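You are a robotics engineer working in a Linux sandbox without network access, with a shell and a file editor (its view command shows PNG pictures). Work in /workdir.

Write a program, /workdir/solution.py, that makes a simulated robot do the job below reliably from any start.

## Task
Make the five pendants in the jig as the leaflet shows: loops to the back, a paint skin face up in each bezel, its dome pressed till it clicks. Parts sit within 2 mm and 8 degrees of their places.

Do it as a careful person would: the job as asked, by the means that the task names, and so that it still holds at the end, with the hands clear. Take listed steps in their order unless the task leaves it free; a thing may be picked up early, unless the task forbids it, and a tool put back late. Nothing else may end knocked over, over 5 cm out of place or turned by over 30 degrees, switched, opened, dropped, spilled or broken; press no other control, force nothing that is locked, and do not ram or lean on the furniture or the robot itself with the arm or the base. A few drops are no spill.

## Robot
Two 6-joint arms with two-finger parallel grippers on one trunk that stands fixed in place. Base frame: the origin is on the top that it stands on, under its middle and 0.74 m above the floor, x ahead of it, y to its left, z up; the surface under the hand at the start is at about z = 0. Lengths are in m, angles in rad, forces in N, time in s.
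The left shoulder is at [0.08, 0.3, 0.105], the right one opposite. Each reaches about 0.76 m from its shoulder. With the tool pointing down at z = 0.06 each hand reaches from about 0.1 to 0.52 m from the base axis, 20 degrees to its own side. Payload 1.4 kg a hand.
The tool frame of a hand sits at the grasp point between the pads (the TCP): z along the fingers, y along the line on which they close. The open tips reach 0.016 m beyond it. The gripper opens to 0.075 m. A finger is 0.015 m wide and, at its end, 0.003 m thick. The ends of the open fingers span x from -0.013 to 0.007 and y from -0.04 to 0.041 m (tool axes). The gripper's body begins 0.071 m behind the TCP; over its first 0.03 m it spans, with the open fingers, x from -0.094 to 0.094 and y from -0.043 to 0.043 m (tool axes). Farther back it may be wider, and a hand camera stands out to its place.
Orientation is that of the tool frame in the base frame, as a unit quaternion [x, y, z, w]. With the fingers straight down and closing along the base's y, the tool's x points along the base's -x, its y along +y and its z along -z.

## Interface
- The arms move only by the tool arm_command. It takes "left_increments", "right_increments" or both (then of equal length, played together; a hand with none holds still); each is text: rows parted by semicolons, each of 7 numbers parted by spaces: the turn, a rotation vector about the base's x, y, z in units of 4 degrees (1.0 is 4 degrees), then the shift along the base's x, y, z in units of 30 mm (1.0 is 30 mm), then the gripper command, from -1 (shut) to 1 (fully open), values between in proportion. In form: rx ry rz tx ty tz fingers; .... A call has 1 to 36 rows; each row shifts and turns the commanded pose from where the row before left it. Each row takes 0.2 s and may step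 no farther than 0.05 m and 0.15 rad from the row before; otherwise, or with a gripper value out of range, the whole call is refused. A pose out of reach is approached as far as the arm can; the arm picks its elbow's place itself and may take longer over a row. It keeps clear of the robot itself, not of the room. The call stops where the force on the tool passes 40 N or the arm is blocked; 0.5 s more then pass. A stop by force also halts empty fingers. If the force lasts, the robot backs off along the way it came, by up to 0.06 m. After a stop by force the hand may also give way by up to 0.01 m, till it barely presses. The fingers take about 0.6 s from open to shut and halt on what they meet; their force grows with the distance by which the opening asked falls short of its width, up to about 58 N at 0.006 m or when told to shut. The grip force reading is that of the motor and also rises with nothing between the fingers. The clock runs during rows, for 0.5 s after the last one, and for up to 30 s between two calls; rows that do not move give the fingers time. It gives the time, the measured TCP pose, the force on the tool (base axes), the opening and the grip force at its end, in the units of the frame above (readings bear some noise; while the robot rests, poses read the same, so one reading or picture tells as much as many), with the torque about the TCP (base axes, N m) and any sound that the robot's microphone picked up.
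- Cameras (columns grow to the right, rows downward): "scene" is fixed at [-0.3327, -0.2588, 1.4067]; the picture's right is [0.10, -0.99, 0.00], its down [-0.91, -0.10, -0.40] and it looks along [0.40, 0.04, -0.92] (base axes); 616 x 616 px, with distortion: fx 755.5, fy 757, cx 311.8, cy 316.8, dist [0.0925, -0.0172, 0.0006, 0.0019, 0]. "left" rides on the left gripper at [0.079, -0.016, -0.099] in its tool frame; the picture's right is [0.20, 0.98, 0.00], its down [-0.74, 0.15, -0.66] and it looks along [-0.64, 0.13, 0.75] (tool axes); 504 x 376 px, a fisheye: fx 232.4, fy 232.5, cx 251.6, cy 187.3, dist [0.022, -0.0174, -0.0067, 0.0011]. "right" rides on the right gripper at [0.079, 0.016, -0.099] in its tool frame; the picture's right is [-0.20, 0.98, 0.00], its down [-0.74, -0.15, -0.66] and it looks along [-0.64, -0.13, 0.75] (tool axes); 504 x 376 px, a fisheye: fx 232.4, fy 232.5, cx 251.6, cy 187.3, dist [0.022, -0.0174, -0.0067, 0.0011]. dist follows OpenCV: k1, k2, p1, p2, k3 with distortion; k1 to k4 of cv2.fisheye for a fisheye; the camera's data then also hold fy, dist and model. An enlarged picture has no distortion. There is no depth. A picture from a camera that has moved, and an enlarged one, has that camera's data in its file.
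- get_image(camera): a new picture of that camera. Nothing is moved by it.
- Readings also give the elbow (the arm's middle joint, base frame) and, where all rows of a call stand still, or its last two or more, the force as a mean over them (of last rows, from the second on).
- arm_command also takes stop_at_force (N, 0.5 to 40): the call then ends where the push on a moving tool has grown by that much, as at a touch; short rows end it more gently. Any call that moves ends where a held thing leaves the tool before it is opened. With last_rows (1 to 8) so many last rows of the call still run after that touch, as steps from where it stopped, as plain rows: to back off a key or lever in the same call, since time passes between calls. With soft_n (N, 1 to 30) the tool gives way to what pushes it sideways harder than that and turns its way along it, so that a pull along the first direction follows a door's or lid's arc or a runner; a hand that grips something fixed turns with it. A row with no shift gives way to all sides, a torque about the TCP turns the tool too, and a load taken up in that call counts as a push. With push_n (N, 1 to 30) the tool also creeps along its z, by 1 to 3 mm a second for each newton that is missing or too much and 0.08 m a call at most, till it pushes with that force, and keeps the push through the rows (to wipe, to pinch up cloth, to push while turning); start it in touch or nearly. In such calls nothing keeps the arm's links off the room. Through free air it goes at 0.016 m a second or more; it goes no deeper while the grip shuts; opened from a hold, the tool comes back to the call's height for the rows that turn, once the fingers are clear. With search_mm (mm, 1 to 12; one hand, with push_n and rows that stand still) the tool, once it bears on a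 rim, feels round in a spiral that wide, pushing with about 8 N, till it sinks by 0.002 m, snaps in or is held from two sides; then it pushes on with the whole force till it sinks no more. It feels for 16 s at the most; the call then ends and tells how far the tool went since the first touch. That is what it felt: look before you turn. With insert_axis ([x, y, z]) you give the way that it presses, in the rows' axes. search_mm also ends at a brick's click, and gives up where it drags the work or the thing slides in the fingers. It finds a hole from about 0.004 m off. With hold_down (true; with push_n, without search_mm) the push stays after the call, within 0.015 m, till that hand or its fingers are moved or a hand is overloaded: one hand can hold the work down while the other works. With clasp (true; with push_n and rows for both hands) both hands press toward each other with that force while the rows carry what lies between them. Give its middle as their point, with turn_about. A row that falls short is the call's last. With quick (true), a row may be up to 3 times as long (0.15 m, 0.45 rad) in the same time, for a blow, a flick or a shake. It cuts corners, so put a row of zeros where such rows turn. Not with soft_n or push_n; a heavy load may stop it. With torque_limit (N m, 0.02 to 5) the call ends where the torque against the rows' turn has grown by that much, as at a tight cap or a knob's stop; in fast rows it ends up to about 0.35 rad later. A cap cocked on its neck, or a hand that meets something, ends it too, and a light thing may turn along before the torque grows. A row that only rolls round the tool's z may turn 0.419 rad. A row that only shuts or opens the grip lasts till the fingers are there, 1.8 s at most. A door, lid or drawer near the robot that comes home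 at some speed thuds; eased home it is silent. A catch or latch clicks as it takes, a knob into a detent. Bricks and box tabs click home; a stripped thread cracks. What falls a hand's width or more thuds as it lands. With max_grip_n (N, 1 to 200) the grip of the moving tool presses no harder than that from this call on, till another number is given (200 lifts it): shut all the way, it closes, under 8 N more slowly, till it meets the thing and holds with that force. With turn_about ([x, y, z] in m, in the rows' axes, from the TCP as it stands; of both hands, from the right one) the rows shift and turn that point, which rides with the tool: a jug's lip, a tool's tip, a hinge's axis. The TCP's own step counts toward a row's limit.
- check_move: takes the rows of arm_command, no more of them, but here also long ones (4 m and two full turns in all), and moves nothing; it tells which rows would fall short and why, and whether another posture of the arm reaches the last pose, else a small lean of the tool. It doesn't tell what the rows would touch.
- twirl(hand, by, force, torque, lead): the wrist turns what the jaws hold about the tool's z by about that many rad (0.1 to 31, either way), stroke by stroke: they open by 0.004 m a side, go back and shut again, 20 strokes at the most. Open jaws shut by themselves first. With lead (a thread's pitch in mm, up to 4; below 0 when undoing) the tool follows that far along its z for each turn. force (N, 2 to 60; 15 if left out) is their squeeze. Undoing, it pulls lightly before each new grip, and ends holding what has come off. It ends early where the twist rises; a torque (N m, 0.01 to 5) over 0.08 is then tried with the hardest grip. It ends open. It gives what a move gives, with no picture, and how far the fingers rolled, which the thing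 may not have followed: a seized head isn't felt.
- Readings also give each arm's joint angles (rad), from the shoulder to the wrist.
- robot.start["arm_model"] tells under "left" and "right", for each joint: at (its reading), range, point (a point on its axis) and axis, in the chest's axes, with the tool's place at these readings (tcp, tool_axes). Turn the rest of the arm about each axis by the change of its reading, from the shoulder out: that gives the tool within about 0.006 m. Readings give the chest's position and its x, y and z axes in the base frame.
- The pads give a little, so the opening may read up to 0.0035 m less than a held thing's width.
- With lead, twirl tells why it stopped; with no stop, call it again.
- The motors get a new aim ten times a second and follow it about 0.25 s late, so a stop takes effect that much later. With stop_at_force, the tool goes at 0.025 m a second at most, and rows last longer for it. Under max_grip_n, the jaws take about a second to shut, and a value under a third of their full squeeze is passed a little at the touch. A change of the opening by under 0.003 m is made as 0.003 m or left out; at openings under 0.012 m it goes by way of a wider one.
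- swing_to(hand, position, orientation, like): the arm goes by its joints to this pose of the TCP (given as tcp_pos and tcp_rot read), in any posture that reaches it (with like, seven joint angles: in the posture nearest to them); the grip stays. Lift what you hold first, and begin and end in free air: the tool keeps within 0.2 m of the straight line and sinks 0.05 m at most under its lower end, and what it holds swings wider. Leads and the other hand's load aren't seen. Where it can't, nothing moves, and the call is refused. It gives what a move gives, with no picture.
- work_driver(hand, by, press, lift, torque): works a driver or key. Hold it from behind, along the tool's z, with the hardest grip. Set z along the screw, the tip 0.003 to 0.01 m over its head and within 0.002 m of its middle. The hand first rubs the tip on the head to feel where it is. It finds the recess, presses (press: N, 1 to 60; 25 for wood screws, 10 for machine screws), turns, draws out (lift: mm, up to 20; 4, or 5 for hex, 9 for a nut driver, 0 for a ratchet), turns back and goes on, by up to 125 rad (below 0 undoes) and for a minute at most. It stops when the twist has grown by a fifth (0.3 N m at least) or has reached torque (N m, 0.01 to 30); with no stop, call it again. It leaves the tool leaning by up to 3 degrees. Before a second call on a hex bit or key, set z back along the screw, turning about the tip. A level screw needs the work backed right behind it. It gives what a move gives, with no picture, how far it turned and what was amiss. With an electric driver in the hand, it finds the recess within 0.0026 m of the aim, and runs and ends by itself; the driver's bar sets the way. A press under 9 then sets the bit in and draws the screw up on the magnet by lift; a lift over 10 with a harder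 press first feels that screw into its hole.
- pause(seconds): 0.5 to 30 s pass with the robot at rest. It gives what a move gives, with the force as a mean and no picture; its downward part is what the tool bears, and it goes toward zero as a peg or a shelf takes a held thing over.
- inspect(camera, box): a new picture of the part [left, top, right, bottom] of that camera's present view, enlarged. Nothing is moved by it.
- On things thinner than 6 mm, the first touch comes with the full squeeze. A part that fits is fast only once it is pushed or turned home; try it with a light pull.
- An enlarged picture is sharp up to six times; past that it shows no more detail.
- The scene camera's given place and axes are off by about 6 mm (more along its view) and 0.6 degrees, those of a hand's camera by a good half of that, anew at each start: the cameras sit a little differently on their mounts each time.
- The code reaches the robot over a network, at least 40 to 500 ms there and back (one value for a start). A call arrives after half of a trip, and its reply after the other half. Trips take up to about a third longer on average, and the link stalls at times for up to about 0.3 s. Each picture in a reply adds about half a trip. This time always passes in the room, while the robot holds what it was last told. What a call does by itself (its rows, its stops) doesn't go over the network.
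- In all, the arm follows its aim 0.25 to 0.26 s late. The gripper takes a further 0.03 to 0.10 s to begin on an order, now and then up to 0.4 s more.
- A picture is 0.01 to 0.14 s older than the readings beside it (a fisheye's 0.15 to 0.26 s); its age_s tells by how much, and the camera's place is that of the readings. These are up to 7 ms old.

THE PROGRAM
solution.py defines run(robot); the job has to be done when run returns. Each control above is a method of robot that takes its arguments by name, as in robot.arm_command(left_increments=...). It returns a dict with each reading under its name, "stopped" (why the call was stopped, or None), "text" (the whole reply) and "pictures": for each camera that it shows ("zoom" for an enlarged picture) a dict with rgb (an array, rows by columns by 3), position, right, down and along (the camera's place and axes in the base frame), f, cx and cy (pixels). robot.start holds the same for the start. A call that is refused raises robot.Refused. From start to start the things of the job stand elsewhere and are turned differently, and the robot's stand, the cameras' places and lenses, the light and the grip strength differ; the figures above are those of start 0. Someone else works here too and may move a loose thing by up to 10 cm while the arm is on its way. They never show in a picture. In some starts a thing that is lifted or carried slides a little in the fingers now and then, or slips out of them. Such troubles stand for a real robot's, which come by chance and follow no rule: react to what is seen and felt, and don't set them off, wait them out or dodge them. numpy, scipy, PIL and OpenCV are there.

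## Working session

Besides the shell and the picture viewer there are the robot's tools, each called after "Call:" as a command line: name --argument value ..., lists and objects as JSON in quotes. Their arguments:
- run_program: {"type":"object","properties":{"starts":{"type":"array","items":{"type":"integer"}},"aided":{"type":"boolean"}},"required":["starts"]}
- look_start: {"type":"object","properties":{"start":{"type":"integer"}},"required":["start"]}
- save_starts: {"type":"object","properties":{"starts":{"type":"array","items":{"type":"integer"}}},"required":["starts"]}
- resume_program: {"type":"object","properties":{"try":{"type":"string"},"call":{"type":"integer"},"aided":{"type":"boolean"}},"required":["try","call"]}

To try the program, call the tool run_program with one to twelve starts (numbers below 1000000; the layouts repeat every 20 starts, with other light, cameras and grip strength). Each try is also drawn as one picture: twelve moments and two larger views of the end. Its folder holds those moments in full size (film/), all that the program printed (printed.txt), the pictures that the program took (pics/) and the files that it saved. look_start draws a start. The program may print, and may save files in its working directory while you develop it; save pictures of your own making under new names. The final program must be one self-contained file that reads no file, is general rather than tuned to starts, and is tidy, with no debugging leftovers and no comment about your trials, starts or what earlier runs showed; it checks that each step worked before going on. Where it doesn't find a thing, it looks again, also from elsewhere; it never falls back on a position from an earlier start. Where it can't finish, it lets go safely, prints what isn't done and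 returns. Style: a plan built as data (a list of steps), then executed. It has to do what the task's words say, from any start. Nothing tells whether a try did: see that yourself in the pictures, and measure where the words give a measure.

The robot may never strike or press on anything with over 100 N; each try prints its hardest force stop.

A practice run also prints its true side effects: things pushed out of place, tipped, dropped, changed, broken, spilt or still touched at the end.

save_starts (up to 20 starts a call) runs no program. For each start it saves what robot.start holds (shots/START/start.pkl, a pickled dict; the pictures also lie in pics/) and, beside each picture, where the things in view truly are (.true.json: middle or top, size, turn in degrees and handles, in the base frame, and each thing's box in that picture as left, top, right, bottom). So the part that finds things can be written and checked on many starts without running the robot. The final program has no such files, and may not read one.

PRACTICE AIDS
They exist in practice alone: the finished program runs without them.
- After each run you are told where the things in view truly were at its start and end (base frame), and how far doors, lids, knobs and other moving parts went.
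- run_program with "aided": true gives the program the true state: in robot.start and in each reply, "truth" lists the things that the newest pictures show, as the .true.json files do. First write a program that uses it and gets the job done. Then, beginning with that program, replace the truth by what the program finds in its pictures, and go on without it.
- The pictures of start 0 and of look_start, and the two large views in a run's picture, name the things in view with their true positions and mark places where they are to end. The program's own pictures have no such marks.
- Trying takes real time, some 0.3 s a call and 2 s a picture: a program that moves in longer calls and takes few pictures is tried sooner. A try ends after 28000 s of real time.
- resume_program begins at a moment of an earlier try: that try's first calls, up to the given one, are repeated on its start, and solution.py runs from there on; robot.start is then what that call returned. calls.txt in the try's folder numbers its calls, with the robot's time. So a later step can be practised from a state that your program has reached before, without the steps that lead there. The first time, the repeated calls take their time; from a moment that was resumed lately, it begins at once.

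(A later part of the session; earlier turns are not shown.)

```bash
cd /workdir && cat src/a_head.py src/b_kit.py src/c_vision.py
```

```text
"""Makes five paint skin pendants in the jig: bezels first, then skins, then domes.

The scene camera finds the jig, the boards and the parts.  Everything finer is
measured by fitting the kit's outlines to enlarged pictures of the hand's camera.
Lengths are in metres and angles in radians; poses are 4 x 4 matrices.
"""
import re
from collections import Counter, namedtuple
from dataclasses import dataclass, field
from functools import cache
from itertools import product

import cv2
import numpy as np
from scipy.ndimage import gaussian_filter1d
from scipy.spatial.transform import Rotation

MM = 0.001
DEG = np.pi / 180
inv = np.linalg.inv


# ------------------------------------------------------------------ poses

def pose(x=0.0, y=0.0, z=0.0, yaw=0.0):
    """A level pose."""
    return twist([0, 0, yaw, x, y, z])


def twist(six):
    """The pose given by a rotation vector and a shift."""
    result = np.eye(4)
    result[:3, :3] = cv2.Rodrigues(np.array(six[:3], float))[0]
    result[:3, 3] = six[3:]
    return result


def untwist(matrix):
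    return np.r_[Rotation.from_matrix(matrix[:3, :3]).as_rotvec(), matrix[:3, 3]]


def frame(axes, origin):
    """The pose with these (nearly square) x, y and z axes."""
    result = np.eye(4)
    left, _, right = np.linalg.svd(np.array(axes, float).T)
    result[:3, :3] = left @ right
    result[:3, 3] = origin
    return result


def apply(matrix, points):
    return np.asarray(points, float) @ matrix[:3, :3].T + matrix[:3, 3]


def yaw_of(matrix):
    return np.arctan2(matrix[1, 0] - matrix[0, 1], matrix[0, 0] + matrix[1, 1])


def tilt_of(matrix):
    return np.arccos(np.clip(matrix[2, 2], -1, 1))


def levelled(matrix, z=None):
    return pose(*matrix[:2, 3], matrix[2, 3] if z is None else z, yaw_of(matrix))


def raised(matrix, height):
    return pose(z=height) @ matrix


def apart(one, other):
    """The level distance between two poses."""
    return np.linalg.norm(one[:2, 3] - other[:2, 3])


def wrap(angle, period=2 * np.pi):
    return (angle + period / 2) % period - period / 2


def unit(vectors):
    return vectors / (np.linalg.norm(vectors, axis=-1, keepdims=True) + 1e-12)


def spread(tilt=0.0, yaw=0.0, xy=0.0, z=0.0):
    """How far a pose may be off, in its own axes (degrees and millimetres)."""
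    return np.array([tilt * DEG, tilt * DEG, yaw * DEG, xy * MM, xy * MM, z * MM]) + 1e-6



# ------------------------------------------------------------------ the kit

@dataclass(frozen=True)
class Shape:
    """A rounded rectangle: half the sides of its core and the radius round that, in mm."""
    name: str
    core: tuple
    radius: float
    period: float       # the least turn after which it looks the same, 0 for any

    def outline(self, step=1.2):
        """Points of the core's edge, and the way outward from each."""
        points, normals = [], []
        count = max(4, int(np.pi / 2 * self.radius / step))
        for quarter, corner in enumerate(((1, 1), (-1, 1), (-1, -1), (1, -1))):
            corner = np.multiply(corner, self.core)
            angles = (quarter + (np.arange(count) + 0.5) / count) * np.pi / 2
            points += [corner] * count
            normals += list(np.c_[np.cos(angles), np.sin(angles)])
            outward = np.array([np.cos((quarter + 1) * np.pi / 2), np.sin((quarter + 1) * np.pi / 2)])
            length = 2 * self.core[quarter % 2]
            pieces = int(length / step)
            for piece in range(pieces):
                points.append(corner + np.array([-outward[1], outward[0]]) * length * (piece + 0.5) / pieces)
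                normals.append(outward)
        return np.array(points, float), np.array(normals)

    def width(self, turn=0.0):
        """The width between fingers that are turned so far against it, in metres."""
        return 2 * MM * (self.radius + np.abs([np.cos(turn), np.sin(turn)]) @ self.core)


ROUND = Shape("round", (0, 0), 18.0, 0.0)
OVAL = Shape("oval", (0, 6), 15.0, np.pi)
SQUARE = Shape("square", (12, 12), 4.5, np.pi / 2)


class Contour:
    """The silhouette of level rings round a shape, each given as (growth, height) in mm.

    sign is 1 where it is brighter outside, -1 where darker and 0 where that varies;
    facing is 1 for only the stretch toward the eye.  With toward, only the stretch is
    kept that faces that way by more than the cosine cone.
    """

    def __init__(self, shape, rings, sign=0, facing=0, at=(0, 0), step=1.2, toward=None, cone=-0.5):
        core, normals = shape.outline(step)
        if toward is not None:
            kept = normals @ unit(np.array(toward, float)) > cone
            core, normals = core[kept], normals[kept]
        self.outward = np.c_[normals, np.zeros(len(core))]
        self.rings = MM * np.array([np.c_[at + core + (shape.radius + growth) * normals,
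                                          np.full(len(core), height)] for growth, height in rings])
        self.sign, self.facing = sign, facing

    def edges(self, eye):
        rays = self.rings - eye
        slopes = (rays * self.outward).sum(2) / np.maximum(-rays[..., 2], 1e-3)
        kept = np.flatnonzero(self.facing * (slopes[0] + 0.15) <= 0)
        outward = self.outward[kept]
        return (self.rings[slopes.argmax(0)[kept], kept], outward[:, [1, 0, 2]] * [-1, 1, 0],
                outward, np.full(len(kept), self.sign))


class Strokes:
    """Straight edges, each given as (start, end, outward, sign, number of points) in mm."""

    def __init__(self, strokes):
        rows = [(MM * (np.add(start, np.subtract(end, start) * share)), unit(np.subtract(end, start)),
                 outward, sign)
                for start, end, outward, sign, count in strokes
                for share in np.arange(1, count + 1) / (count + 1)]
        self.columns = tuple(np.array(column, float) for column in zip(*rows))

    def edges(self, eye):
        return self.columns


class Model:
    """The edges that a thing shows, the level at which most of them lie, and their extent."""

    def __init__(self, level, radius, *lines):
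        self.level, self.radius, self.lines = level * MM, radius * MM, lines

    def edges(self, eye):
        return tuple(np.concatenate(column) for column in zip(*(line.edges(eye) for line in self.lines)))


WALL = 2.45             # mm that a bezel reaches beyond its skin and dome
FLOOR = 2.0 * MM        # a bezel's floor
HEIGHTS = {"bezel": 9 * MM, "skin": 3 * MM, "dome": 12 * MM}
RIM = HEIGHTS["bezel"]
LOOP = Shape("loop", (0, 0), 4.7, 0.0)
POST = Shape("post", (0, 0), 10.0, 0.0)


@cache
def loop_model(shape):
    at = 0, shape.core[1] + shape.radius + WALL + 3.3
    return Model(7.8, at[1] + LOOP.radius, Contour(LOOP, [(0.1, 7.8)], at=at, step=0.6, toward=(0, 1)),
                 Contour(LOOP, [(-2.47, 7.7)], at=at, step=0.9))


@cache
def part_model(kind, shape):
    radius = np.hypot(*shape.core) + shape.radius
    if kind == "bezel":
        return Model(8, radius + 11, Contour(shape, [(WALL, 9)]), Contour(shape, [(WALL, 0.7)], facing=1),
                     Contour(shape, [(0.6, 8.1)], step=2.4), *loop_model(shape).lines)
    if kind == "skin":
        return Model(3, radius, Contour(shape, [(0, 3)]), Contour(shape, [(0, 0.4)], facing=1, step=2.4))
    cap = [(shape.radius * (np.cos(angle) - 1), 7.2 + 4.8 * np.sin(angle)) for angle in np.linspace(0.1, 1.0, 10)]
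    return Model(4, radius, Contour(shape, [(0, 0), (0, 7.2)] + ([(-3.5, 12)] if shape is SQUARE else cap)))


def hull(shape, growth, low, high):
    """The corners of an upright solid round a shape; growth in mm, low and high in metres."""
    rings = [(growth, low / MM), (growth, high / MM)]
    return Contour(shape, rings, step=4).rings.reshape(-1, 3)


@dataclass(frozen=True)
class Pendant:
    """One pendant of the leaflet, and its nest on the jig (mm to the right and to the back)."""
    nest: tuple
    shape: Shape
    metal: str
    paint: str


LEAFLET = (
    Pendant((-34, 28), SQUARE, "silver", "orange"),
    Pendant((34, 28), SQUARE, "gold", "purple"),
    Pendant((-64, -33.9), ROUND, "gold", "pink"),
    Pendant((0, -33.9), OVAL, "copper", "green"),
    Pendant((64, -33.9), ROUND, "silver", "blue"),
)

# The four fences of a nest: core and radius of their outer edge, its span in degrees,
# and how far behind the nest's middle the mark for the loop lies.
FENCES = {SQUARE: ((11.93, 11.93), 11.8, (0, 90), 22.95),
          ROUND: ((0, 0), 25.15, (23.85, 66.15), 24.37),
          OVAL: ((0.48, 6.44), 21.5, (23.2, 66.9), 27.37)}
FENCE_HEIGHT, FENCE_WIDTH = 4.8 * MM, 2.72 * MM
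JIG_TOP, BOARD_TOP, POST_TOP = 16 * MM, 6 * MM, 15 * MM
JIG_PLATE = Shape("jig", (94, 66), 1.0, np.pi)
BOARD_PLATE = Shape("board", (134, 69), 1.0, np.pi)
POSTS = [(x * MM, y * MM) for x in (-105, -35, 35, 105) for y in (-37, 37)]


def jig_model():
    strokes, marks = [], []
    for pendant in LEAFLET:
        core, radius, span, mark = FENCES[pendant.shape]
        angles = np.linspace(*span, 4) * DEG
        for mirror in ((1, 1, 1), (1, -1, 1), (-1, 1, 1), (-1, -1, 1)):
            middle = np.r_[pendant.nest + np.multiply(core, mirror[:2]), FENCE_HEIGHT / MM]
            rays = np.c_[np.cos(angles), np.sin(angles), 0 * angles] * mirror
            outer, inner = middle + radius * rays, middle + (radius - FENCE_WIDTH / MM) * rays
            strokes += [(outer[k], outer[k + 1], rays[k] + rays[k + 1], -1, 3) for k in range(3)]
            strokes += [(inner[k], inner[k + 1], -rays[k] - rays[k + 1], -1, 2) for k in range(3)]
            strokes += [(outer[end], inner[end], rays[end] - rays[beside], -1, 2)
                        for end, beside in ((0, 1), (3, 2))]
        at = np.add(pendant.nest, (0, mark))
        marks += [Contour(Shape("mark", (0, 0), size, 0.0), [(0, 0)], sign, at=at, step=2)
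                  for size, sign in ((5.03, 1), (4.05, -1))]
    return Model(4, 105, Strokes(strokes), *marks)


JIG = jig_model()
FENCE_POINTS = JIG.lines[0].columns[0]
JIG_AND_PLATE = Model(3, 122, *JIG.lines,
                      Contour(JIG_PLATE, [(0, -JIG_TOP / MM), (0, 0)], step=3))
BOARD = Model(4, 155, Contour(BOARD_PLATE, [(0, 0), (0, BOARD_TOP / MM)], sign=1, step=4))

# The hand's frame has its origin midway between the pads' tips, x along the line on which
# they close, y away from the camera and z up the fingers.  HAND is its pose in the tool's.
HAND = frame([[0, -1, 0], [-1, 0, 0], [0, 0, -1]], [0.0015, 0, 0.0152])
FULL_OPENING = 75 * MM
TIP_HALF_WIDTH = 5.5 * MM


def finger_model(opening):
    strokes = []
    for side in (1, -1):
        def at(x, y, z):
            return side * (x + opening / 2 / MM), y, z
        strokes += [(at(0, -5.35, 0), at(0, 5.48, 0.04), (-side, 0, 0), 1, 8),
                    (at(0, 5.48, 0.04), at(0, 22.7, 20), (-side, 0, 0), 1, 8),
                    (at(2.85, -5.81, 0.3), at(4.96, -5.69, 12), (side, 0, 0), 1, 12),
                    (at(-0.2, -5.35, 0), at(1.1, -5.35, 0), (0, -1, -1), 1, 2),
                    (at(1.2, -5.67, -0.3), at(2.4, -5.67, -0.3), (0, -1, -1), 1, 3)]
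    return Model(0, 45, Strokes(strokes))


def finger_solids(opening):
    """Convex solids that together cover both fingers, in the hand's frame."""
    sections = [(-0.4, 3, -6, 5.5), (14, 5.5, -6, 17.6), (30, 12, -7, 27), (80, 30, -12, 30)]
    return [MM * np.array([(side * (opening / 2 / MM + x), y, z)
                           for z, thick, near, far in sections[k:k + 2]
                           for x in (0, thick) for y in (near, far)])
            for side in (1, -1) for k in range(len(sections) - 1)]

# ------------------------------------------------------------------ vision

Fit = namedtuple("Fit", "pose support count")


class Picture:
    """An enlarged (distortion-free) picture, and the camera's pose when it was taken."""

    def __init__(self, data):
        self.rgb = np.ascontiguousarray(data["rgb"], np.float32)
        self.tone = 16 * np.sqrt(self.rgb)
        self.f = float(data["f"])
        self.centre = np.array([data["cx"], data["cy"]], float)
        self.camera = frame([data["right"], data["down"], data["along"]], data["position"])
        self.hidden = np.zeros(self.rgb.shape[:2], np.uint8)
        grain = gaussian_filter1d(cv2.blur(self.tone, (1, 5)), 0.7, axis=1, order=1)
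        self.faint = max(1.0, 3 * np.median(np.sqrt((grain ** 2).mean(2))))     # the least edge that counts

    def project(self, points):
        seen = apply(inv(self.camera), points)
        return self.f * seen[..., :2] / np.maximum(seen[..., 2:], 0.01) + self.centre

    def onto_level(self, pixels, z):
        """Where the rays through these pixels meet the level z."""
        rays = np.c_[(pixels - self.centre) / self.f, np.ones(len(pixels))] @ self.camera[:3, :3].T
        eye = self.camera[:3, 3]
        return eye + rays * ((z - eye[2]) / np.minimum(rays[:, 2:], -0.05))

    def pixel_size(self, point):
        return max(apply(inv(self.camera), point)[2], 0.02) / self.f

    def hide(self, points, margin=3):
        """Leaves what lies behind this convex solid out of later fits."""
        pixels = np.clip(self.project(points), -4000, 4000)
        hull = cv2.convexHull(pixels.round().astype(np.int32))
        cv2.fillConvexPoly(self.hidden, hull, 1)
        cv2.polylines(self.hidden, [hull], True, 1, 2 * margin)

    def shows(self, pixels, border=4):
        height, width = self.hidden.shape
        inside = ((pixels >= border) & (pixels < [width - border, height - border])).all(-1)
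        at = np.where(inside[..., None], pixels, 0).astype(int)
        return inside & (self.hidden[at[..., 1], at[..., 0]] == 0)

    def sample(self, image, pixels):
        pixels = pixels.astype(np.float32)
        return cv2.remap(image, pixels[..., 0], pixels[..., 1], cv2.INTER_LINEAR,
                         borderMode=cv2.BORDER_REPLICATE)

    def colours(self, points):
        """The colours at those of these points that show, relative to the light neutral tones."""
        pixels = self.project(points)
        pixels = pixels[self.shows(pixels)]
        if len(pixels) < 5:
            return None
        flat = self.rgb[::4, ::4].reshape(-1, 3)
        neutral = flat[np.ptp(flat, axis=1) < 0.3 * flat.max(1) + 2]
        grey = neutral.mean(1)
        white = np.median(neutral[grey >= np.percentile(grey, 80)], axis=0)
        return (self.sample(cv2.blur(self.rgb, (3, 3)), pixels[None])[0] + 1) / (white + 1)


def edge_steps(picture, pixels, normals, signs, reach, keep=4):
    """The strongest steps of colour across each expected edge: their offsets and strengths."""
    offsets = np.arange(-np.ceil(reach) - 3, np.ceil(reach) + 3.01, 0.5)
    along = np.c_[-normals[:, 1], normals[:, 0]]
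    line = pixels[:, None] + offsets[None, :, None] * normals[:, None]
    profile = np.mean([picture.sample(picture.tone, line + k * along[:, None])
                       for k in (-2, -1, 0, 1, 2)], axis=0)
    slope = 2 * gaussian_filter1d(profile, 1.4, axis=1, order=1)
    strength = np.where(signs[:, None] == 0, np.sqrt((slope ** 2).mean(2)),
                        signs[:, None] * slope.mean(2))
    before, middle, after = strength[:, 4:-6], strength[:, 5:-5], strength[:, 6:-4]
    peaks = np.where((middle >= before) & (middle > after) & (middle > 0), middle, 0)
    shift = 0.25 * (before - after) / np.minimum(before - 2 * middle + after, -1e-6)
    best = np.argsort(-peaks, axis=1)[:, :keep]
    places = offsets[5:-5] + np.clip(shift, -0.25, 0.25)
    return np.take_along_axis(places, best, 1), np.take_along_axis(peaks, best, 1)


def seen_edges(picture, model, place):
    """The model's edge points that the picture can show: points, pixels, normals and signs."""
    points, along, outward, signs = model.edges(apply(inv(place), picture.camera[:3, 3]))
    pixels = picture.project(apply(place, points))
    tangents = unit(picture.project(apply(place, points + 1e-4 * along)) - pixels)
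    normals = np.c_[-tangents[:, 1], tangents[:, 0]]
    outside = picture.project(apply(place, points + 1e-4 * outward)) - pixels
    normals *= np.where((outside * normals).sum(1) < 0, -1, 1)[:, None]
    shown = picture.shows(pixels)
    return points[shown], pixels[shown], normals[shown], signs[shown]


def fit(picture, model, guess, sigma, reach, start=None):
    """Moves a model from its guessed pose till its edges lie on those of the picture.

    sigma holds the pose near the guess, and reach bounds the search across an edge.
    """
    place = guess if start is None else start
    size = picture.pixel_size(place[:3, 3])
    finest = max(0.5, 0.08 * MM / size)
    width = max(reach / size / 2, finest)
    widths = list(np.geomspace(width, finest, 2 + int(2 * np.log(width / finest)))) + [finest]
    for width in widths:
        points, pixels, normals, signs = seen_edges(picture, model, place)
        if len(points) < 8:
            return Fit(place, 0.0, 0)
        offsets, strengths = edge_steps(picture, pixels, normals, signs, 2.5 * width + 2)
        merit = strengths ** 2 / (strengths ** 2 + picture.faint ** 2)
        merit *= strengths / (strengths[:, :1] + 1e-6)
        noise = width * np.sqrt(max(len(points), 30) / 30)
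        for _ in range(4):
            to_camera = inv(picture.camera) @ place
            seen = apply(to_camera, points)
            now = picture.f * seen[:, :2] / seen[:, 2:] + picture.centre
            misses = offsets + ((pixels - now) * normals).sum(1)[:, None]
            weights = merit * np.exp(-0.5 * (misses / width) ** 2)
            weights /= weights.sum(1, keepdims=True) + 0.15
            pull = np.c_[normals, -(normals * seen[:, :2]).sum(1) / seen[:, 2]]
            pull = (picture.f * pull / seen[:, 2:]) @ to_camera[:3, :3]
            slopes = np.c_[np.cross(points, pull), pull] / noise
            normal = slopes.T @ (slopes * weights.sum(1)[:, None]) + np.diag(sigma ** -2)
            wanted = slopes.T @ (weights * misses).sum(1) / noise
            wanted -= untwist(inv(guess) @ place) / sigma ** 2
            place = place @ twist(np.linalg.solve(normal, wanted))
    agree = (np.abs(misses) < 2.5 * finest) & (strengths > np.maximum(0.4 * strengths[:, :1], picture.faint))
    return Fit(place, float(agree.any(1).mean()), len(points))


def match(picture, model, guess, radius, turns, cell, count=1):
    """The level poses near a guess at which the model's edges agree best with the picture's.

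    The picture is flattened onto the model's level, and the directions of its edges
    are correlated with the model's.  Gives (score, pose) pairs, the best first.
    """
    z = guess[2, 3] + model.level
    half = int(np.ceil((model.radius + 0.012) / cell))
    span = half + int(np.ceil(radius / cell))
    fine = int(np.clip(round(cell / picture.pixel_size(guess[:3, 3])), 1, 3))
    steps = (np.arange((2 * span + 1) * fine) - (fine - 1) / 2) / fine - span
    xs, ys = np.meshgrid(guess[0, 3] + cell * steps, guess[1, 3] + cell * steps)
    pixels = picture.project(np.dstack([xs, ys, np.full_like(xs, z)]))
    size = (2 * span + 1,) * 2
    flat = cv2.resize(picture.sample(picture.tone, pixels), size, interpolation=cv2.INTER_AREA)
    shown = cv2.resize(picture.shows(pixels).astype(np.float32), size, interpolation=cv2.INTER_AREA)
    dx, dy = (cv2.Sobel(flat, cv2.CV_32F, *order, scale=1 / 8) for order in ((1, 0), (0, 1)))
    xx, yy, xy = (dx * dx).mean(2), (dy * dy).mean(2), (dx * dy).mean(2)
    gain = shown / (xx + yy + picture.faint ** 2)
    fields = [cv2.GaussianBlur(part * gain, (0, 0), 0.8) for part in (xx - yy, 2 * xy)]
    best = np.full((2 * (span - half) + 1,) * 2, -1.0, np.float32)
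    best_turn = np.zeros_like(best)
    for turn in turns:
        place = guess @ pose(yaw=turn)
        points, along = model.edges(apply(inv(place), picture.camera[:3, 3]))[:2]
        first, second = (picture.onto_level(picture.project(apply(place, p)), z)[:, :2]
                         for p in (points, points + 1e-4 * along))
        angles = 2 * np.arctan2(*(second - first).T[::-1]) + np.pi
        at = np.clip(((first - guess[:2, 3]) / cell).round().astype(int) + half, 0, 2 * half)
        score = 0
        for field, values in zip(fields, (np.cos(angles), np.sin(angles))):
            kernel = np.zeros((2 * half + 1,) * 2, np.float32)
            np.add.at(kernel, (at[:, 1], at[:, 0]), values / len(values))
            score = score + cv2.matchTemplate(field, kernel, cv2.TM_CCORR)
        best_turn[score > best] = turn
        best = np.maximum(best, score)
    found = []
    for _ in range(count):
        _, score, _, (column, row) = cv2.minMaxLoc(best)
        shift = cell * (np.array([column, row]) - (span - half))
        found.append((score, pose(*shift) @ guess @ pose(yaw=best_turn[row, column])))
        cv2.circle(best, (column, row), int(0.008 / cell) + 1, -1.0, -1)
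    return found
```

```bash
cd /workdir && cat src/d_arm.py
```

```text
# ------------------------------------------------------------------ cameras and arms

class Trouble(Exception):
    """A step cannot go on as it was planned."""


def enlarge(robot, camera, place, points):
    """An enlarged picture that just holds these points, by a camera that has this pose."""
    lens = robot.start["pictures"][camera]
    size = np.array(lens["rgb"].shape[1::-1])
    seen = apply(inv(place), points)
    angles = np.arctan2(np.linalg.norm(seen[:, :2], axis=1), seen[:, 2])
    radii = np.tan(np.minimum(angles, 1.2)) if camera == "scene" else angles
    pixels = [lens["cx"], lens["cy"]] + lens["f"] * radii[:, None] * unit(seen[:, :2])
    if camera != "scene":
        pixels = np.clip(pixels, [lens["cx"] - 165, 0], [lens["cx"] + 165, 290])
    side = int(np.clip(np.ptp(pixels, axis=0).max(), 84, size.min()))
    corner = np.clip((pixels.min(0) + pixels.max(0) - side) / 2, 0, size - side).astype(int)
    reply = robot.inspect(camera=camera, box=[*corner.tolist(), *(corner + side).tolist()])
    return Picture(reply["pictures"]["zoom"])


class Arm:
    """One arm, with what has been learnt of how it differs from its readings.

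    The joints stick, so a pose is reached well only by a move that ends with every joint
    running the same way as the last time.  lower() makes such a move and keeps the lag.
    """

    JOINTS = [0, 1, 3, 4, 5, 6]
    RUN_UP = np.array([0.03, 0, -0.02, 0, -0.03, 0.035])    # of the joints that a descent leaves still
    RISE = 24 * MM
    SAFE_HEIGHT = 46 * MM       # of the fingertips: above the parts, wherever they lie
    CARRY_HEIGHT = 62 * MM
    INNER_RADIUS = 0.185        # nearer to its foot, the hand may not turn freely
    GRIP_FORCE = 15

    def __init__(self, robot, side):
        self.robot, self.side = robot, side
        model = robot.start["arm_model"][side]
        chest = frame(robot.start["chest axes"], robot.start["chest position"])
        self.rest = np.array(model["at"])[self.JOINTS]
        self.limits = np.array(model["range"])[self.JOINTS]
        self.pivots = apply(chest, np.array(model["point"])[self.JOINTS])
        self.axes = unit(np.array(model["axis"])[self.JOINTS] @ chest[:3, :3].T)
        self.rest_pose = chest @ frame(model["tool_axes"], model["tcp"]) @ HAND
        self.foot = self.pivots[0, :2]
        self.inward = -np.sign(self.foot[1])        # the sense of a bearing toward the other arm
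        self.lag, self.strokes = np.zeros(6), 0
        self.slant, self.lift = np.zeros(3), 0.0
        self.fingers, self.halted = 1.0, None
        self.note(robot.start)
        self.aim = self.read
        self.mount = inv(self.read) @ Picture(robot.start["pictures"][side]).camera
        self.knows_tips = False

    def note(self, reply):
        tool = np.eye(4)
        tool[:3, :3] = Rotation.from_quat(reply[f"{self.side}_tcp_rot"]).as_matrix()
        tool[:3, 3] = reply[f"{self.side}_tcp_pos"]
        self.read = tool @ HAND
        self.opening = reply[f"{self.side}_width"]

    # Geometry

    def forward(self, joints):
        """The hand's pose at these joint angles, and how it moves with each of them."""
        chain, axes, pivots = np.eye(4), [], []
        for axis, pivot, turn in zip(self.axes, self.pivots, joints - self.rest):
            axes.append(chain[:3, :3] @ axis)
            pivots.append(apply(chain, pivot))
            link = twist([*(axis * turn), 0, 0, 0])
            link[:3, 3] = pivot - link[:3, :3] @ pivot
            chain = chain @ link
        hand = chain @ self.rest_pose
        return hand, np.c_[axes, np.cross(axes, hand[:3, 3] - pivots)].T

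    def solve(self, hand):
        """The joint angles for a pose of the hand."""
        bearing = self.bearing(hand)
        joints = np.array([bearing, 0.2, 1.8, 1.15, 1.57, wrap(bearing - yaw_of(hand) - np.pi / 2)])
        for _ in range(20):
            now, slopes = self.forward(joints)
            miss = np.r_[untwist(hand @ inv(now))[:3], (hand - now)[:3, 3]]
            step = np.linalg.solve(slopes.T @ slopes + 1e-7 * np.eye(6), slopes.T @ miss)
            joints += step / max(1, np.abs(step).max() / 0.5)
            if np.abs(step).max() < 1e-4:
                break
        return joints

    def bearing(self, place):
        return np.arctan2(*(place[:2, 3] - self.foot)[::-1])

    def radius(self, place):
        return np.linalg.norm(place[:2, 3] - self.foot)

    def station(self, bearing, radius, z):
        """The pose of a hand that points straight away from the arm's foot."""
        return pose(*(self.foot + radius * np.array([np.cos(bearing), np.sin(bearing)])), z, bearing - np.pi / 2)

    def corrected(self, place, way=1):
        """The true pose for a pose that is read or, with way -1, the other way round."""
        result = raised(place, way * self.lift)
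        slant = apply(pose(yaw=self.bearing(place)), way * self.slant)
        result[:3, :3] = twist([*slant, 0, 0, 0])[:3, :3] @ place[:3, :3]
        return result

    @property
    def hand(self):
        return self.corrected(self.read)

    place = hand

    def learn(self, seen, known):
        """Corrects the readings by a thing whose turn and height are known; gives the correction."""
        before = self.hand
        truly = known @ inv(seen) @ before
        self.slant = apply(pose(yaw=-self.bearing(self.read)), untwist(truly @ inv(self.read))[:3])
        self.lift = truly[2, 3] - self.read[2, 3]
        return self.hand @ inv(before)

    def margin(self, goal):
        """How far the joints stay from their ends at this pose."""
        joints = self.solve(self.corrected(goal, -1))
        return np.minimum(joints - self.limits[:, 0], self.limits[:, 1] - joints).min()

    def clear(self, goals):
        """Whether the robot lets the hand go to the first of these poses and on through the rest."""
        goals = [self.corrected(goal, -1) for goal in goals]
        route = self.route(goals[0])
        route = route[::-(1 + len(route) // 20)][::-1]
        reply = self.robot.check_move(**self.rows([self.within_limits(place) for place in route + goals]))
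        short = re.search(r"fall short: row ([\d, ]+)", reply["text"])
        return not short or max(map(int, re.findall(r"\d+", short[1]))) <= len(route)

    def route(self, end):
        """Poses that lead at carrying height to above this one, round the arm's own foot."""
        def over(place, bearing=None, radius=None):
            bearing = self.bearing(place) if bearing is None else bearing
            radius = self.radius(place) if radius is None else radius
            result = pose(yaw=bearing - self.bearing(place)) @ place
            result[:2, 3] = self.foot + radius * np.array([np.cos(bearing), np.sin(bearing)])
            result[2, 3] = max(place[2, 3], self.CARRY_HEIGHT - self.lift)
            return result

        ends = [over(place, radius=max(self.radius(place), self.INNER_RADIUS)) for place in (self.aim, end)]
        turns = [untwist(pose(yaw=np.pi / 2 - self.bearing(place)) @ place)[:3] for place in ends]
        count = int(max(apart(*ends) / 0.03, np.linalg.norm(turns[1] - turns[0]) / 0.12)) + 2
        poses = [over(self.aim)]
        for share in np.linspace(0, 1, count):
            place = pose(*((1 - share) * ends[0] + share * ends[1])[:3, 3])
            turn = twist([*((1 - share) * turns[0] + share * turns[1]), 0, 0, 0])
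            place = place @ pose(yaw=self.bearing(place) - np.pi / 2) @ turn
            poses.append(over(place, radius=max(self.radius(place), self.INNER_RADIUS)))
        return poses + [over(end)]

    # Moves

    def rows(self, poses):
        tools = [place @ inv(HAND) for place in [self.aim, *poses]]
        rows = [[*untwist(after @ inv(before))[:3] / (4 * DEG), *(after - before)[:3, 3] / 0.03, self.fingers]
                for before, after in zip(tools, tools[1:])]
        return {f"{self.side}_increments": "; ".join(" ".join(f"{v:.5f}" for v in row) for row in rows)}

    def within_limits(self, place):
        """The pose, or the nearest one that leaves the wrist some room."""
        joints = self.solve(place)
        kept = np.clip(joints, self.limits[:, 0] + 0.015, self.limits[:, 1] - 0.015)
        return place if np.array_equal(joints, kept) else self.forward(kept)[0]

    def play(self, poses, **options):
        """Commands these poses, one row each unless they lie too far apart; gives the last reply."""
        steps = []
        poses = [self.within_limits(place) for place in poses]
        for before, after in zip([self.aim, *poses], poses):
            change = untwist(inv(before) @ after)
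            count = int(max(np.linalg.norm(change[:3]) / 0.14, np.linalg.norm(change[3:]) / 0.04)) + 1
            steps += [before @ twist(change * (k + 1) / count) for k in range(count)]
        for first in range(0, len(steps), 36):
            part = steps[first:first + 36]
            reply = self.robot.arm_command(**self.rows(part), **options)
            self.note(reply)
            self.halted = reply["stopped"] or ("out of reach" if "out of reach" in reply["text"] else None)
            self.aim = self.read if self.halted else part[-1]
            if self.halted:
                break
        return reply

    def move(self, poses):
        self.play(poses)
        if self.halted:
            raise Trouble(f"the {self.side} arm was halted: {self.halted}")

    def open_to(self, opening):
        """Sets the opening that the fingers take during the next move."""
        self.fingers = float(np.clip(2 * opening / FULL_OPENING - 1, -1, 1))

    def grip(self, opening=0.0):
        """Opens or shuts the fingers where the hand stands."""
        self.open_to(opening)
        self.play([self.aim] * 2, max_grip_n=self.GRIP_FORCE)

    def rise(self, height):
        self.move([raised(self.aim, height / 2)] + [raised(self.aim, height)] * 3)

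    def travel(self, goal):
        goal = self.corrected(goal, -1)
        self.move(self.route(goal) + [goal] * 2)
        self.strokes = 0

    def lower(self, goal):
        """Comes straight down onto a pose, after a run-up above it."""
        far = apart(self.hand, goal) > 25 * MM or abs(yaw_of(inv(self.hand) @ goal)) > 20 * DEG
        end = self.forward(self.solve(self.corrected(goal, -1)) + self.lag)[0]
        top = self.solve(raised(end, max(self.RISE, self.SAFE_HEIGHT - goal[2, 3])))
        top[3] = min(top[3], self.limits[3, 1] - 0.02)
        run_up = [self.forward(top + share * self.RUN_UP)[0] for share in (1, 1, 0.75, 0.5, 0.3, 0.15, 0)]
        top = run_up[-1]
        if far:
            self.move(self.route(top))
        lead = [raised(self.aim, max(top[2, 3] - self.aim[2, 3], 0))] * 2
        self.move(lead + run_up + [raised(end, height * MM) for height in (18, 12, 8, 5, 3, 1.5, 0, 0, 0)])
        lag = np.clip(self.solve(self.aim) - self.solve(self.read), -0.04, 0.04)
        self.strokes = 1 if far else self.strokes + 1
        self.lag += (lag - self.lag) * max(1 / self.strokes, 0.5)

    def push_down(self, force):
        """Pushes straight down till the force has grown by this much; gives what was heard."""
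        reply = self.play([raised(self.aim, -4 * MM * row) for row in range(1, 33)], stop_at_force=force)
        heard = re.search(r"heard: (.*)", reply["text"])
        return heard[1] if heard else ""

    # The hand's camera

    def view(self, points):
        """An enlarged picture of these points, with the fingers marked as hiding what is behind."""
        picture = enlarge(self.robot, self.side, self.hand @ self.mount, points)
        picture.camera = self.hand @ self.mount
        for solid in finger_solids(self.opening):
            picture.hide(apply(self.hand, solid))
        return picture

    def find_tips(self):
        """Measures where the camera sits against the open fingers; it takes a light background."""
        picture = enlarge(self.robot, self.side, self.mount,
                          MM * np.array([(-48, -12, 0), (48, -12, 0), (-48, 25, 20), (48, 25, 20)]))
        picture.camera = self.mount
        model = finger_model(FULL_OPENING)
        best = max((fit(picture, model, np.eye(4), spread(0.2, 0.2, 4, 4), 4 * MM, pose(x * MM, y * MM))
                    for x in (-4, 0, 4) for y in (-5, 0, 5)), key=lambda found: found.support)
        if best.support > 0.9:
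            self.mount = inv(best.pose) @ self.mount
            self.knows_tips = True
```

```bash
cd /workdir && cat src/e_bench.py
```

```text
# ------------------------------------------------------------------ what is where

COLOURS = {"gold": (1, 0.76, 0.24), "copper": (1, 0.52, 0.28), "silver": (1, 1, 1), "clear": (1, 1, 1),
           "orange": (1, 0.55, 0.28), "purple": (0.63, 0.48, 1), "pink": (1, 0.35, 0.65),
           "green": (0.5, 1, 0.48), "blue": (0.38, 0.54, 1)}
COLOURLESS = ("silver", "clear")
LEVELS = (0.0, BOARD_TOP, POST_TOP)     # the jig's top is about as high as the posts
SURE, FAIR, LIKELY = 0.82, 0.64, 0.52   # shares of a part's edges that agree with a picture


def leans(*sizes):
    """No lean, then leans of these many degrees toward six sides."""
    return [np.eye(4)] + [twist([size * DEG * np.cos(way), size * DEG * np.sin(way), 0, 0, 0, 0])
                          for size in sizes for way in np.arange(6) * np.pi / 3]


def ring(place, radius):
    angles = np.arange(12) * np.pi / 6
    return place[:3, 3] + radius * np.c_[np.cos(angles), np.sin(angles), 0 * angles]


def is_dark_plate(picture, place):
    inside, outside = (picture.sample(picture.rgb, picture.project(
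        apply(place, Contour(BOARD_PLATE, [(growth, 0)], step=8).rings)))[0].mean(1) for growth in (-8, 14))
    return np.percentile(inside, 70) < 0.6 * np.median(outside)


def tints(colours):
    return colours / colours.max(-1, keepdims=True)


def turned_to_loop(picture, shape, place):
    """A bezel's pose, turned if the picture shows its loop elsewhere."""
    model, sigma = loop_model(shape), spread(0.1, 2, 0.2, 0.1)
    (_, start), = match(picture, model, place, 0, np.arange(0, 2 * np.pi, shape.period or 3 * DEG), 0.5 * MM)
    here, there = (fit(picture, model, guess, sigma, 1 * MM) for guess in (place, start))
    if there.count > 15 and there.support > max(0.6, here.support + 0.2):
        return place @ pose(yaw=yaw_of(inv(place) @ there.pose))
    return place


@dataclass(eq=False)
class Fixture:
    """The jig or a board; z is the height of its model's origin, top that of its plate."""
    name: str
    model: Model
    plate: Shape
    z: float
    top: float
    place: np.ndarray = None

    def distance(self, place):
        """How far a pose lies beyond the plate's edge."""
        beyond = np.abs((inv(self.place) @ place)[:2, 3]) - MM * np.add(self.plate.core, self.plate.radius)
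        return np.linalg.norm(np.maximum(beyond, 0))


@dataclass(eq=False)
class Part:
    """A bezel, skin or dome.  Its pose is kept against what it is on: a fixture, an arm or its bezel."""
    kind: str
    colour: str
    pendant: Pendant
    on: object = None
    local: np.ndarray = None
    missing: bool = True
    done: set = field(default_factory=set)      # the actions that have been carried out on it

    @property
    def shape(self):
        return self.pendant.shape

    @property
    def name(self):
        return f"{self.colour} {self.shape.name} {self.kind}"

    @property
    def model(self):
        return part_model(self.kind, self.shape)

    @property
    def growth(self):
        return WALL if self.kind == "bezel" else 0.0

    @property
    def period(self):
        return 2 * np.pi if self.kind == "bezel" else self.shape.period

    @property
    def place(self):
        return self.on.place @ self.local

    def set(self, place, on=None):
        self.on = on or self.on
        self.local = inv(self.on.place) @ place

    def width(self, turn):
        return self.shape.width(turn) + 2 * self.growth * MM

    def solid(self, beyond=0.0):
        return apply(self.place, hull(self.shape, self.growth + beyond, 0, HEIGHTS[self.kind]))

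    def turns(self, step, most=np.pi):
        """The turns, this far apart, at which it may look different."""
        count = int(min(most, self.period / 2) / step)
        return step * np.arange(-count, count + 1)

    def spread(self, tilt, yaw, xy, z):
        return spread(tilt, yaw if self.period else 0, xy, z)


class Bench:
    """The arms, the fixtures and the parts, and the ways of looking at them."""

    def __init__(self, robot):
        self.robot = robot
        self.arms = [Arm(robot, side) for side in ("left", "right")]
        self.scene = Picture(robot.start["pictures"]["scene"]).camera
        self.jig = Fixture("jig", JIG_AND_PLATE, JIG_PLATE, JIG_TOP, JIG_TOP)
        self.boards = [Fixture("board", BOARD, BOARD_PLATE, 0.0, BOARD_TOP) for _ in range(2)]
        self.fixtures = [self.jig, *self.boards]
        self.parts = ([Part("bezel", pendant.metal, pendant) for pendant in LEAFLET]
                      + [Part("skin", pendant.paint, pendant) for pendant in LEAFLET]
                      + [Part("dome", "clear", pendant) for pendant in LEAFLET])
        self.misleading = []        # (name, pose) of sightings that a closer look did not bear out

    def bezel(self, part):
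        return self.parts[LEAFLET.index(part.pendant)]

    def known(self, but=None):
        """The parts whose places are known, but for one and what lies in it."""
        return [part for part in self.parts if not part.missing and but not in (part, part.on)]

    def contents(self, part):
        return [other for other in self.parts if other.on is part]

    def held(self):
        return next((part for part in self.parts if part.on in self.arms), None)

    def lose(self, part):
        part.set(part.place, self.nearest_fixture(part.place))
        part.missing = True
        part.done.clear()

    def doubt(self, part):
        """Gives up a sighting of a part, so that it is sought elsewhere."""
        self.misleading.append((part.name, part.place))
        self.lose(part)

    def seat(self, part):
        """Where a part is to rest in the jig."""
        if part.kind == "bezel":
            return self.jig.place @ pose(*np.multiply(part.pendant.nest, MM))
        return self.bezel(part).place @ pose(z=FLOOR + (HEIGHTS["skin"] if part.kind == "dome" else 0))

    def posts(self):
        return [(board, pose(x, y, POST_TOP)) for board in self.boards for x, y in POSTS]

    def bare_posts(self, but=None):
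        """The posts near which no part is known to be."""
        return [(board, post) for board, post in self.posts()
                if all(apart(other.place, board.place @ post) > 50 * MM for other in self.known(but))]

    def floor(self, place):
        """The height of the plate or the table under a pose."""
        return max([fixture.top for fixture in self.fixtures if fixture.distance(place) == 0], default=0.0)

    def level(self, place):
        """The height at which a part would lie at this pose."""
        on_post = any(apart(board.place @ post, place) < 10 * MM for board, post in self.posts())
        return POST_TOP if on_post else self.floor(place)

    def nearest_fixture(self, place):
        return min(self.fixtures, key=lambda fixture: fixture.distance(place))

    def obstacles(self, but):
        """Points on the tops of the fences, the posts and the other parts."""
        return np.vstack([apply(self.jig.place, FENCE_POINTS)]
                         + [apply(board.place @ post, hull(POST, 0, 0, 0)) for board, post in self.posts()]
                         + [part.solid(-inset) for part in self.known(but) for inset in (0, 7)])

    # Searching

    def scene_view(self, place, radius):
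        return enlarge(self.robot, "scene", self.scene, ring(levelled(place, 0), radius))

    def notice_fixture(self, picture, fixture, guess, radius):
        """Looks in one picture for a fixture within this distance of a guess."""
        guess = levelled(guess, fixture.z)
        cell, most = (2 * MM, 40) if fixture is self.jig else (4 * MM, 88)
        whole = len(fixture.model.edges(np.array([0, 0, 1.0]))[0])
        for _, start in match(picture, fixture.model, guess, radius, np.arange(-most, most + 1, 4) * DEG, cell, 4):
            if any(other is not fixture and other.place is not None and apart(other.place, start) < 0.13
                   for other in self.fixtures):
                continue
            found = fit(picture, fixture.model, start, spread(2, 4, 10, 5), 8 * MM)
            if (found.support > 0.6 and found.support * found.count > 0.5 * whole
                    and (fixture is self.jig or is_dark_plate(picture, found.pose))):
                fixture.place = levelled(found.pose, fixture.z)
                return

    def sightings(self, picture, around, radius, levels):
        """What one picture shows near a pose: the part that fits best at each spot, and its pose."""
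        candidates = []
        for model, level in product(dict.fromkeys(part.model for part in self.parts), levels):
            alike = [part for part in self.parts if part.model is model]
            guess = pose(*around[:2, 3], level, -np.pi / 2)
            for score, start in match(picture, model, guess, radius, alike[0].turns(6 * DEG), 1.0 * MM, 6):
                part = next((part for part in alike if score > 0.2 and self.stands_out(picture, part, start)), None)
                if part:
                    found = fit(picture, model, start, part.spread(3, 5, 3, 4), 2 * MM)
                    candidates.append((score * found.support, found, part))
        best = []
        for _, found, part in sorted(candidates, key=lambda candidate: -candidate[0]):
            if found.support > LIKELY and all(apart(found.pose, place) > 25 * MM for _, place in best):
                best.append((part, found.pose))
        return best

    def notice_parts(self, picture, around, radius, levels):
        """Looks in one picture for the parts that are missing."""
        eye = picture.camera[:3, 3]
        for seen, place in self.sightings(picture, around, radius, levels):
            ray = place[:3, 3] - eye
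            place = pose(*(eye + ray * (self.level(place) - eye[2]) / ray[2]), yaw_of(place))
            taken = [at for name, at in self.misleading if name == seen.name]
            taken += [other.place for other in self.known() if other.name == seen.name]
            part = next((part for part in self.parts if part.missing and part.name == seen.name), None)
            if part and all(apart(other, place) > 30 * MM for other in taken):
                part.set(place, self.nearest_fixture(place))
                part.missing = False

    def face(self, part, place):
        """Points spread over what shows of a part's top."""
        height = HEIGHTS["skin"] if part.kind == "skin" else 5 * MM
        return apply(place, np.vstack([hull(part.shape, -inset, height, height) for inset in (3, 6, 9)]))

    def has_colour(self, picture, part, place):
        colours = picture.colours(self.face(part, place))
        if colours is None:
            return False
        misses = {name: np.linalg.norm(tints(np.median(colours, 0)) - tint) for name, tint in COLOURS.items()}
        return misses[part.colour] < min(0.35, min(misses.values()) + 0.1)

    def stands_out(self, picture, part, place):
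        """Whether a part would look like this; on a dark board, brightness tells silver from glass."""
        around = picture.colours(apply(place, hull(part.shape, 9, 0, 0)))
        if around is None or not self.has_colour(picture, part, place):
            return False
        contrast = np.median(picture.colours(self.face(part, place)).mean(1)) / np.median(around.mean(1))
        if np.median(around) > 0.45 or part.colour not in COLOURLESS:
            return True
        return 1.1 < contrast < 3 if part.colour == "clear" else contrast > 1.6

    # Measuring

    def mask(self, picture, parts):
        for part in parts:
            picture.hide(part.solid(0.3), margin=2)

    def mask_rims(self, picture):
        """Hides the edges of the bezels, the fences and the marks, which would pass for a dome's."""
        for model, place in [(JIG, self.jig.place)] + [(part.model, part.place) for part in self.known()
                                                       if part.kind == "bezel"]:
            radius = int(0.9 * MM / picture.pixel_size(place[:3, 3])) + 1
            for pixel in seen_edges(picture, model, place)[1]:
                cv2.circle(picture.hidden, pixel.round().astype(int).tolist(), radius, 1, -1)

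    def settle_on(self, arm, fixture, picture, found):
        """Takes over a fit of a fixture: for the arm's corrections, the fixture and the picture."""
        change = arm.learn(found.pose, fixture.place)
        fixture.place = levelled(change @ found.pose, fixture.z)
        picture.camera = change @ picture.camera

    def register(self, arm, fixture):
        """Measures the hand against a fixture that may be some way off; tells whether it was seen."""
        picture = arm.view(apply(fixture.place, hull(fixture.plate, 30, 0, 0)))
        self.mask(picture, [part for part in self.known() if part.on is arm])
        camera, best = picture.camera, Fit(None, 0.0, 0)
        cell, reach = (1.5 * MM, 5 * MM) if fixture is self.jig else (3 * MM, 12 * MM)
        for lean in leans(3, 6):
            lean = pose(*arm.hand[:3, 3]) @ lean @ pose(*-arm.hand[:3, 3])
            picture.camera = lean @ camera
            (_, start), = match(picture, fixture.model, fixture.place, 0.04, np.arange(-10, 11, 2) * DEG, cell)
            found = fit(picture, fixture.model, fixture.place, spread(3, 6, 30, 8), reach, start)
            if found.support > best.support and found.count > 40:
                best = found._replace(pose=inv(lean) @ found.pose)
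            if best.support > 0.8:
                break
        picture.camera = camera
        if best.support > 0.6:
            self.settle_on(arm, fixture, picture, best)
        return best.support > 0.6

    def view_nest(self, arm, part):
        """A picture of a part's nest; the hand is measured against the fences in it."""
        picture = arm.view(ring(self.seat(self.bezel(part)), 52 * MM))
        bare = picture.hidden.copy()
        self.mask(picture, self.known())
        found = fit(picture, JIG, self.jig.place, spread(1, 2, 5, 3), 3 * MM)
        if found.support < 0.75:
            (_, start), = match(picture, JIG, self.jig.place, 10 * MM, np.arange(-2, 3) * DEG, 1.0 * MM)
            found = max(found, fit(picture, JIG, self.jig.place, spread(1, 2, 5, 3), 3 * MM, start),
                        key=lambda tried: tried.support)
        if found.support < 0.55 or found.count < 25:
            raise Trouble(f"the {arm.side} hand cannot make out the nest")
        self.settle_on(arm, self.jig, picture, found)
        picture.hidden = bare
        return picture

    def locate(self, picture, part, sigma, radius, levels=()):
        """Measures a part within this distance of its last pose; tells whether it is there.

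        sigma says how far off it is expected to be.  Where the picture does not bear that out,
        the part is tried turned, aslant and at these other levels.
        """
        last, model = part.place, part.model
        shows_colour = part.kind != "dome" and not part.done and not self.contents(part)

        def upright():
            yield fit(picture, model, last, part.spread(*sigma), min(radius, 2 * MM))
            (_, start), = match(picture, model, last, radius, part.turns(3 * DEG, 20 * DEG), 0.6 * MM)
            yield fit(picture, model, start, part.spread(*sigma), 1.5 * MM)
            if part.on in self.arms:
                yield fit(picture, model, raised(last, -2.5 * MM), part.spread(*sigma), 2 * MM)

        def aslant():
            for lean, guess in product(leans(11, 23), [last] + [levelled(last, z) for z in levels]):
                (_, start), = match(picture, model, guess @ lean, radius + 3 * MM,
                                    part.turns(6 * DEG, 32 * DEG), 0.9 * MM)
                yield fit(picture, model, start, part.spread(8, 8, 5, 5), 3 * MM)

        def best_of(fits):
            best = Fit(last, 0.0, 0)
            for found in fits:
                if (found.support > best.support + 0.03 and found.count > 30
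                        and (not shows_colour or self.has_colour(picture, part, found.pose))):
                    best = found
                if best.support > SURE:
                    break
            return best

        best = best_of(upright())
        if best.support < FAIR:
            other = best_of(aslant())
            best = other if other.support > max(best.support + 0.12, FAIR) else best
        if best.support > LIKELY:
            part.set(turned_to_loop(picture, part.shape, best.pose) if part.kind == "bezel" else best.pose)
        return best.support > LIKELY

    def band(self, picture, bezel, rings, side=0):
        """The tints on rings in a bezel, all round or on its near (1) or far (-1) side; None if hidden."""
        toward = side * apply(inv(bezel.place), picture.camera[:3, 3])[:2] if side else None
        points = Contour(bezel.shape, rings, toward=toward, cone=0.5).rings.reshape(-1, 3)
        colours = picture.colours(apply(bezel.place, points))
        if colours is None:
            raise Trouble(f"the {bezel.name} is hidden")
        return tints(colours)

    def vivid_share(self, picture, bezel):
        """How much of a bezel's opening shows bare paint; a dome makes it pale."""
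        opening = self.band(picture, bezel, [(-inset, RIM / MM) for inset in (1, 2, 4, 7, 11)])
        return np.mean(opening.min(1) < 0.48)

    def lies_flat(self, picture, skin):
        """Whether a skin's paint covers its bezel's floor up to the far wall, and none of the rim."""
        bezel = self.bezel(skin)
        paint = np.median(self.band(picture, bezel, [(-inset, RIM / MM) for inset in (5, 8, 11)]), 0)
        metal = np.array(COLOURS[bezel.colour])
        floor, rim = (np.mean((band - (paint + metal) / 2) @ (paint - metal) > 0)
                      for band in (self.band(picture, bezel, [(-1.6, (FLOOR + HEIGHTS["skin"]) / MM)], -1),
                                   self.band(picture, bezel, [(1.6, RIM / MM)])))
        return np.linalg.norm(paint - COLOURS[skin.colour]) < 0.4 and floor > 0.8 and rim < 0.08
```

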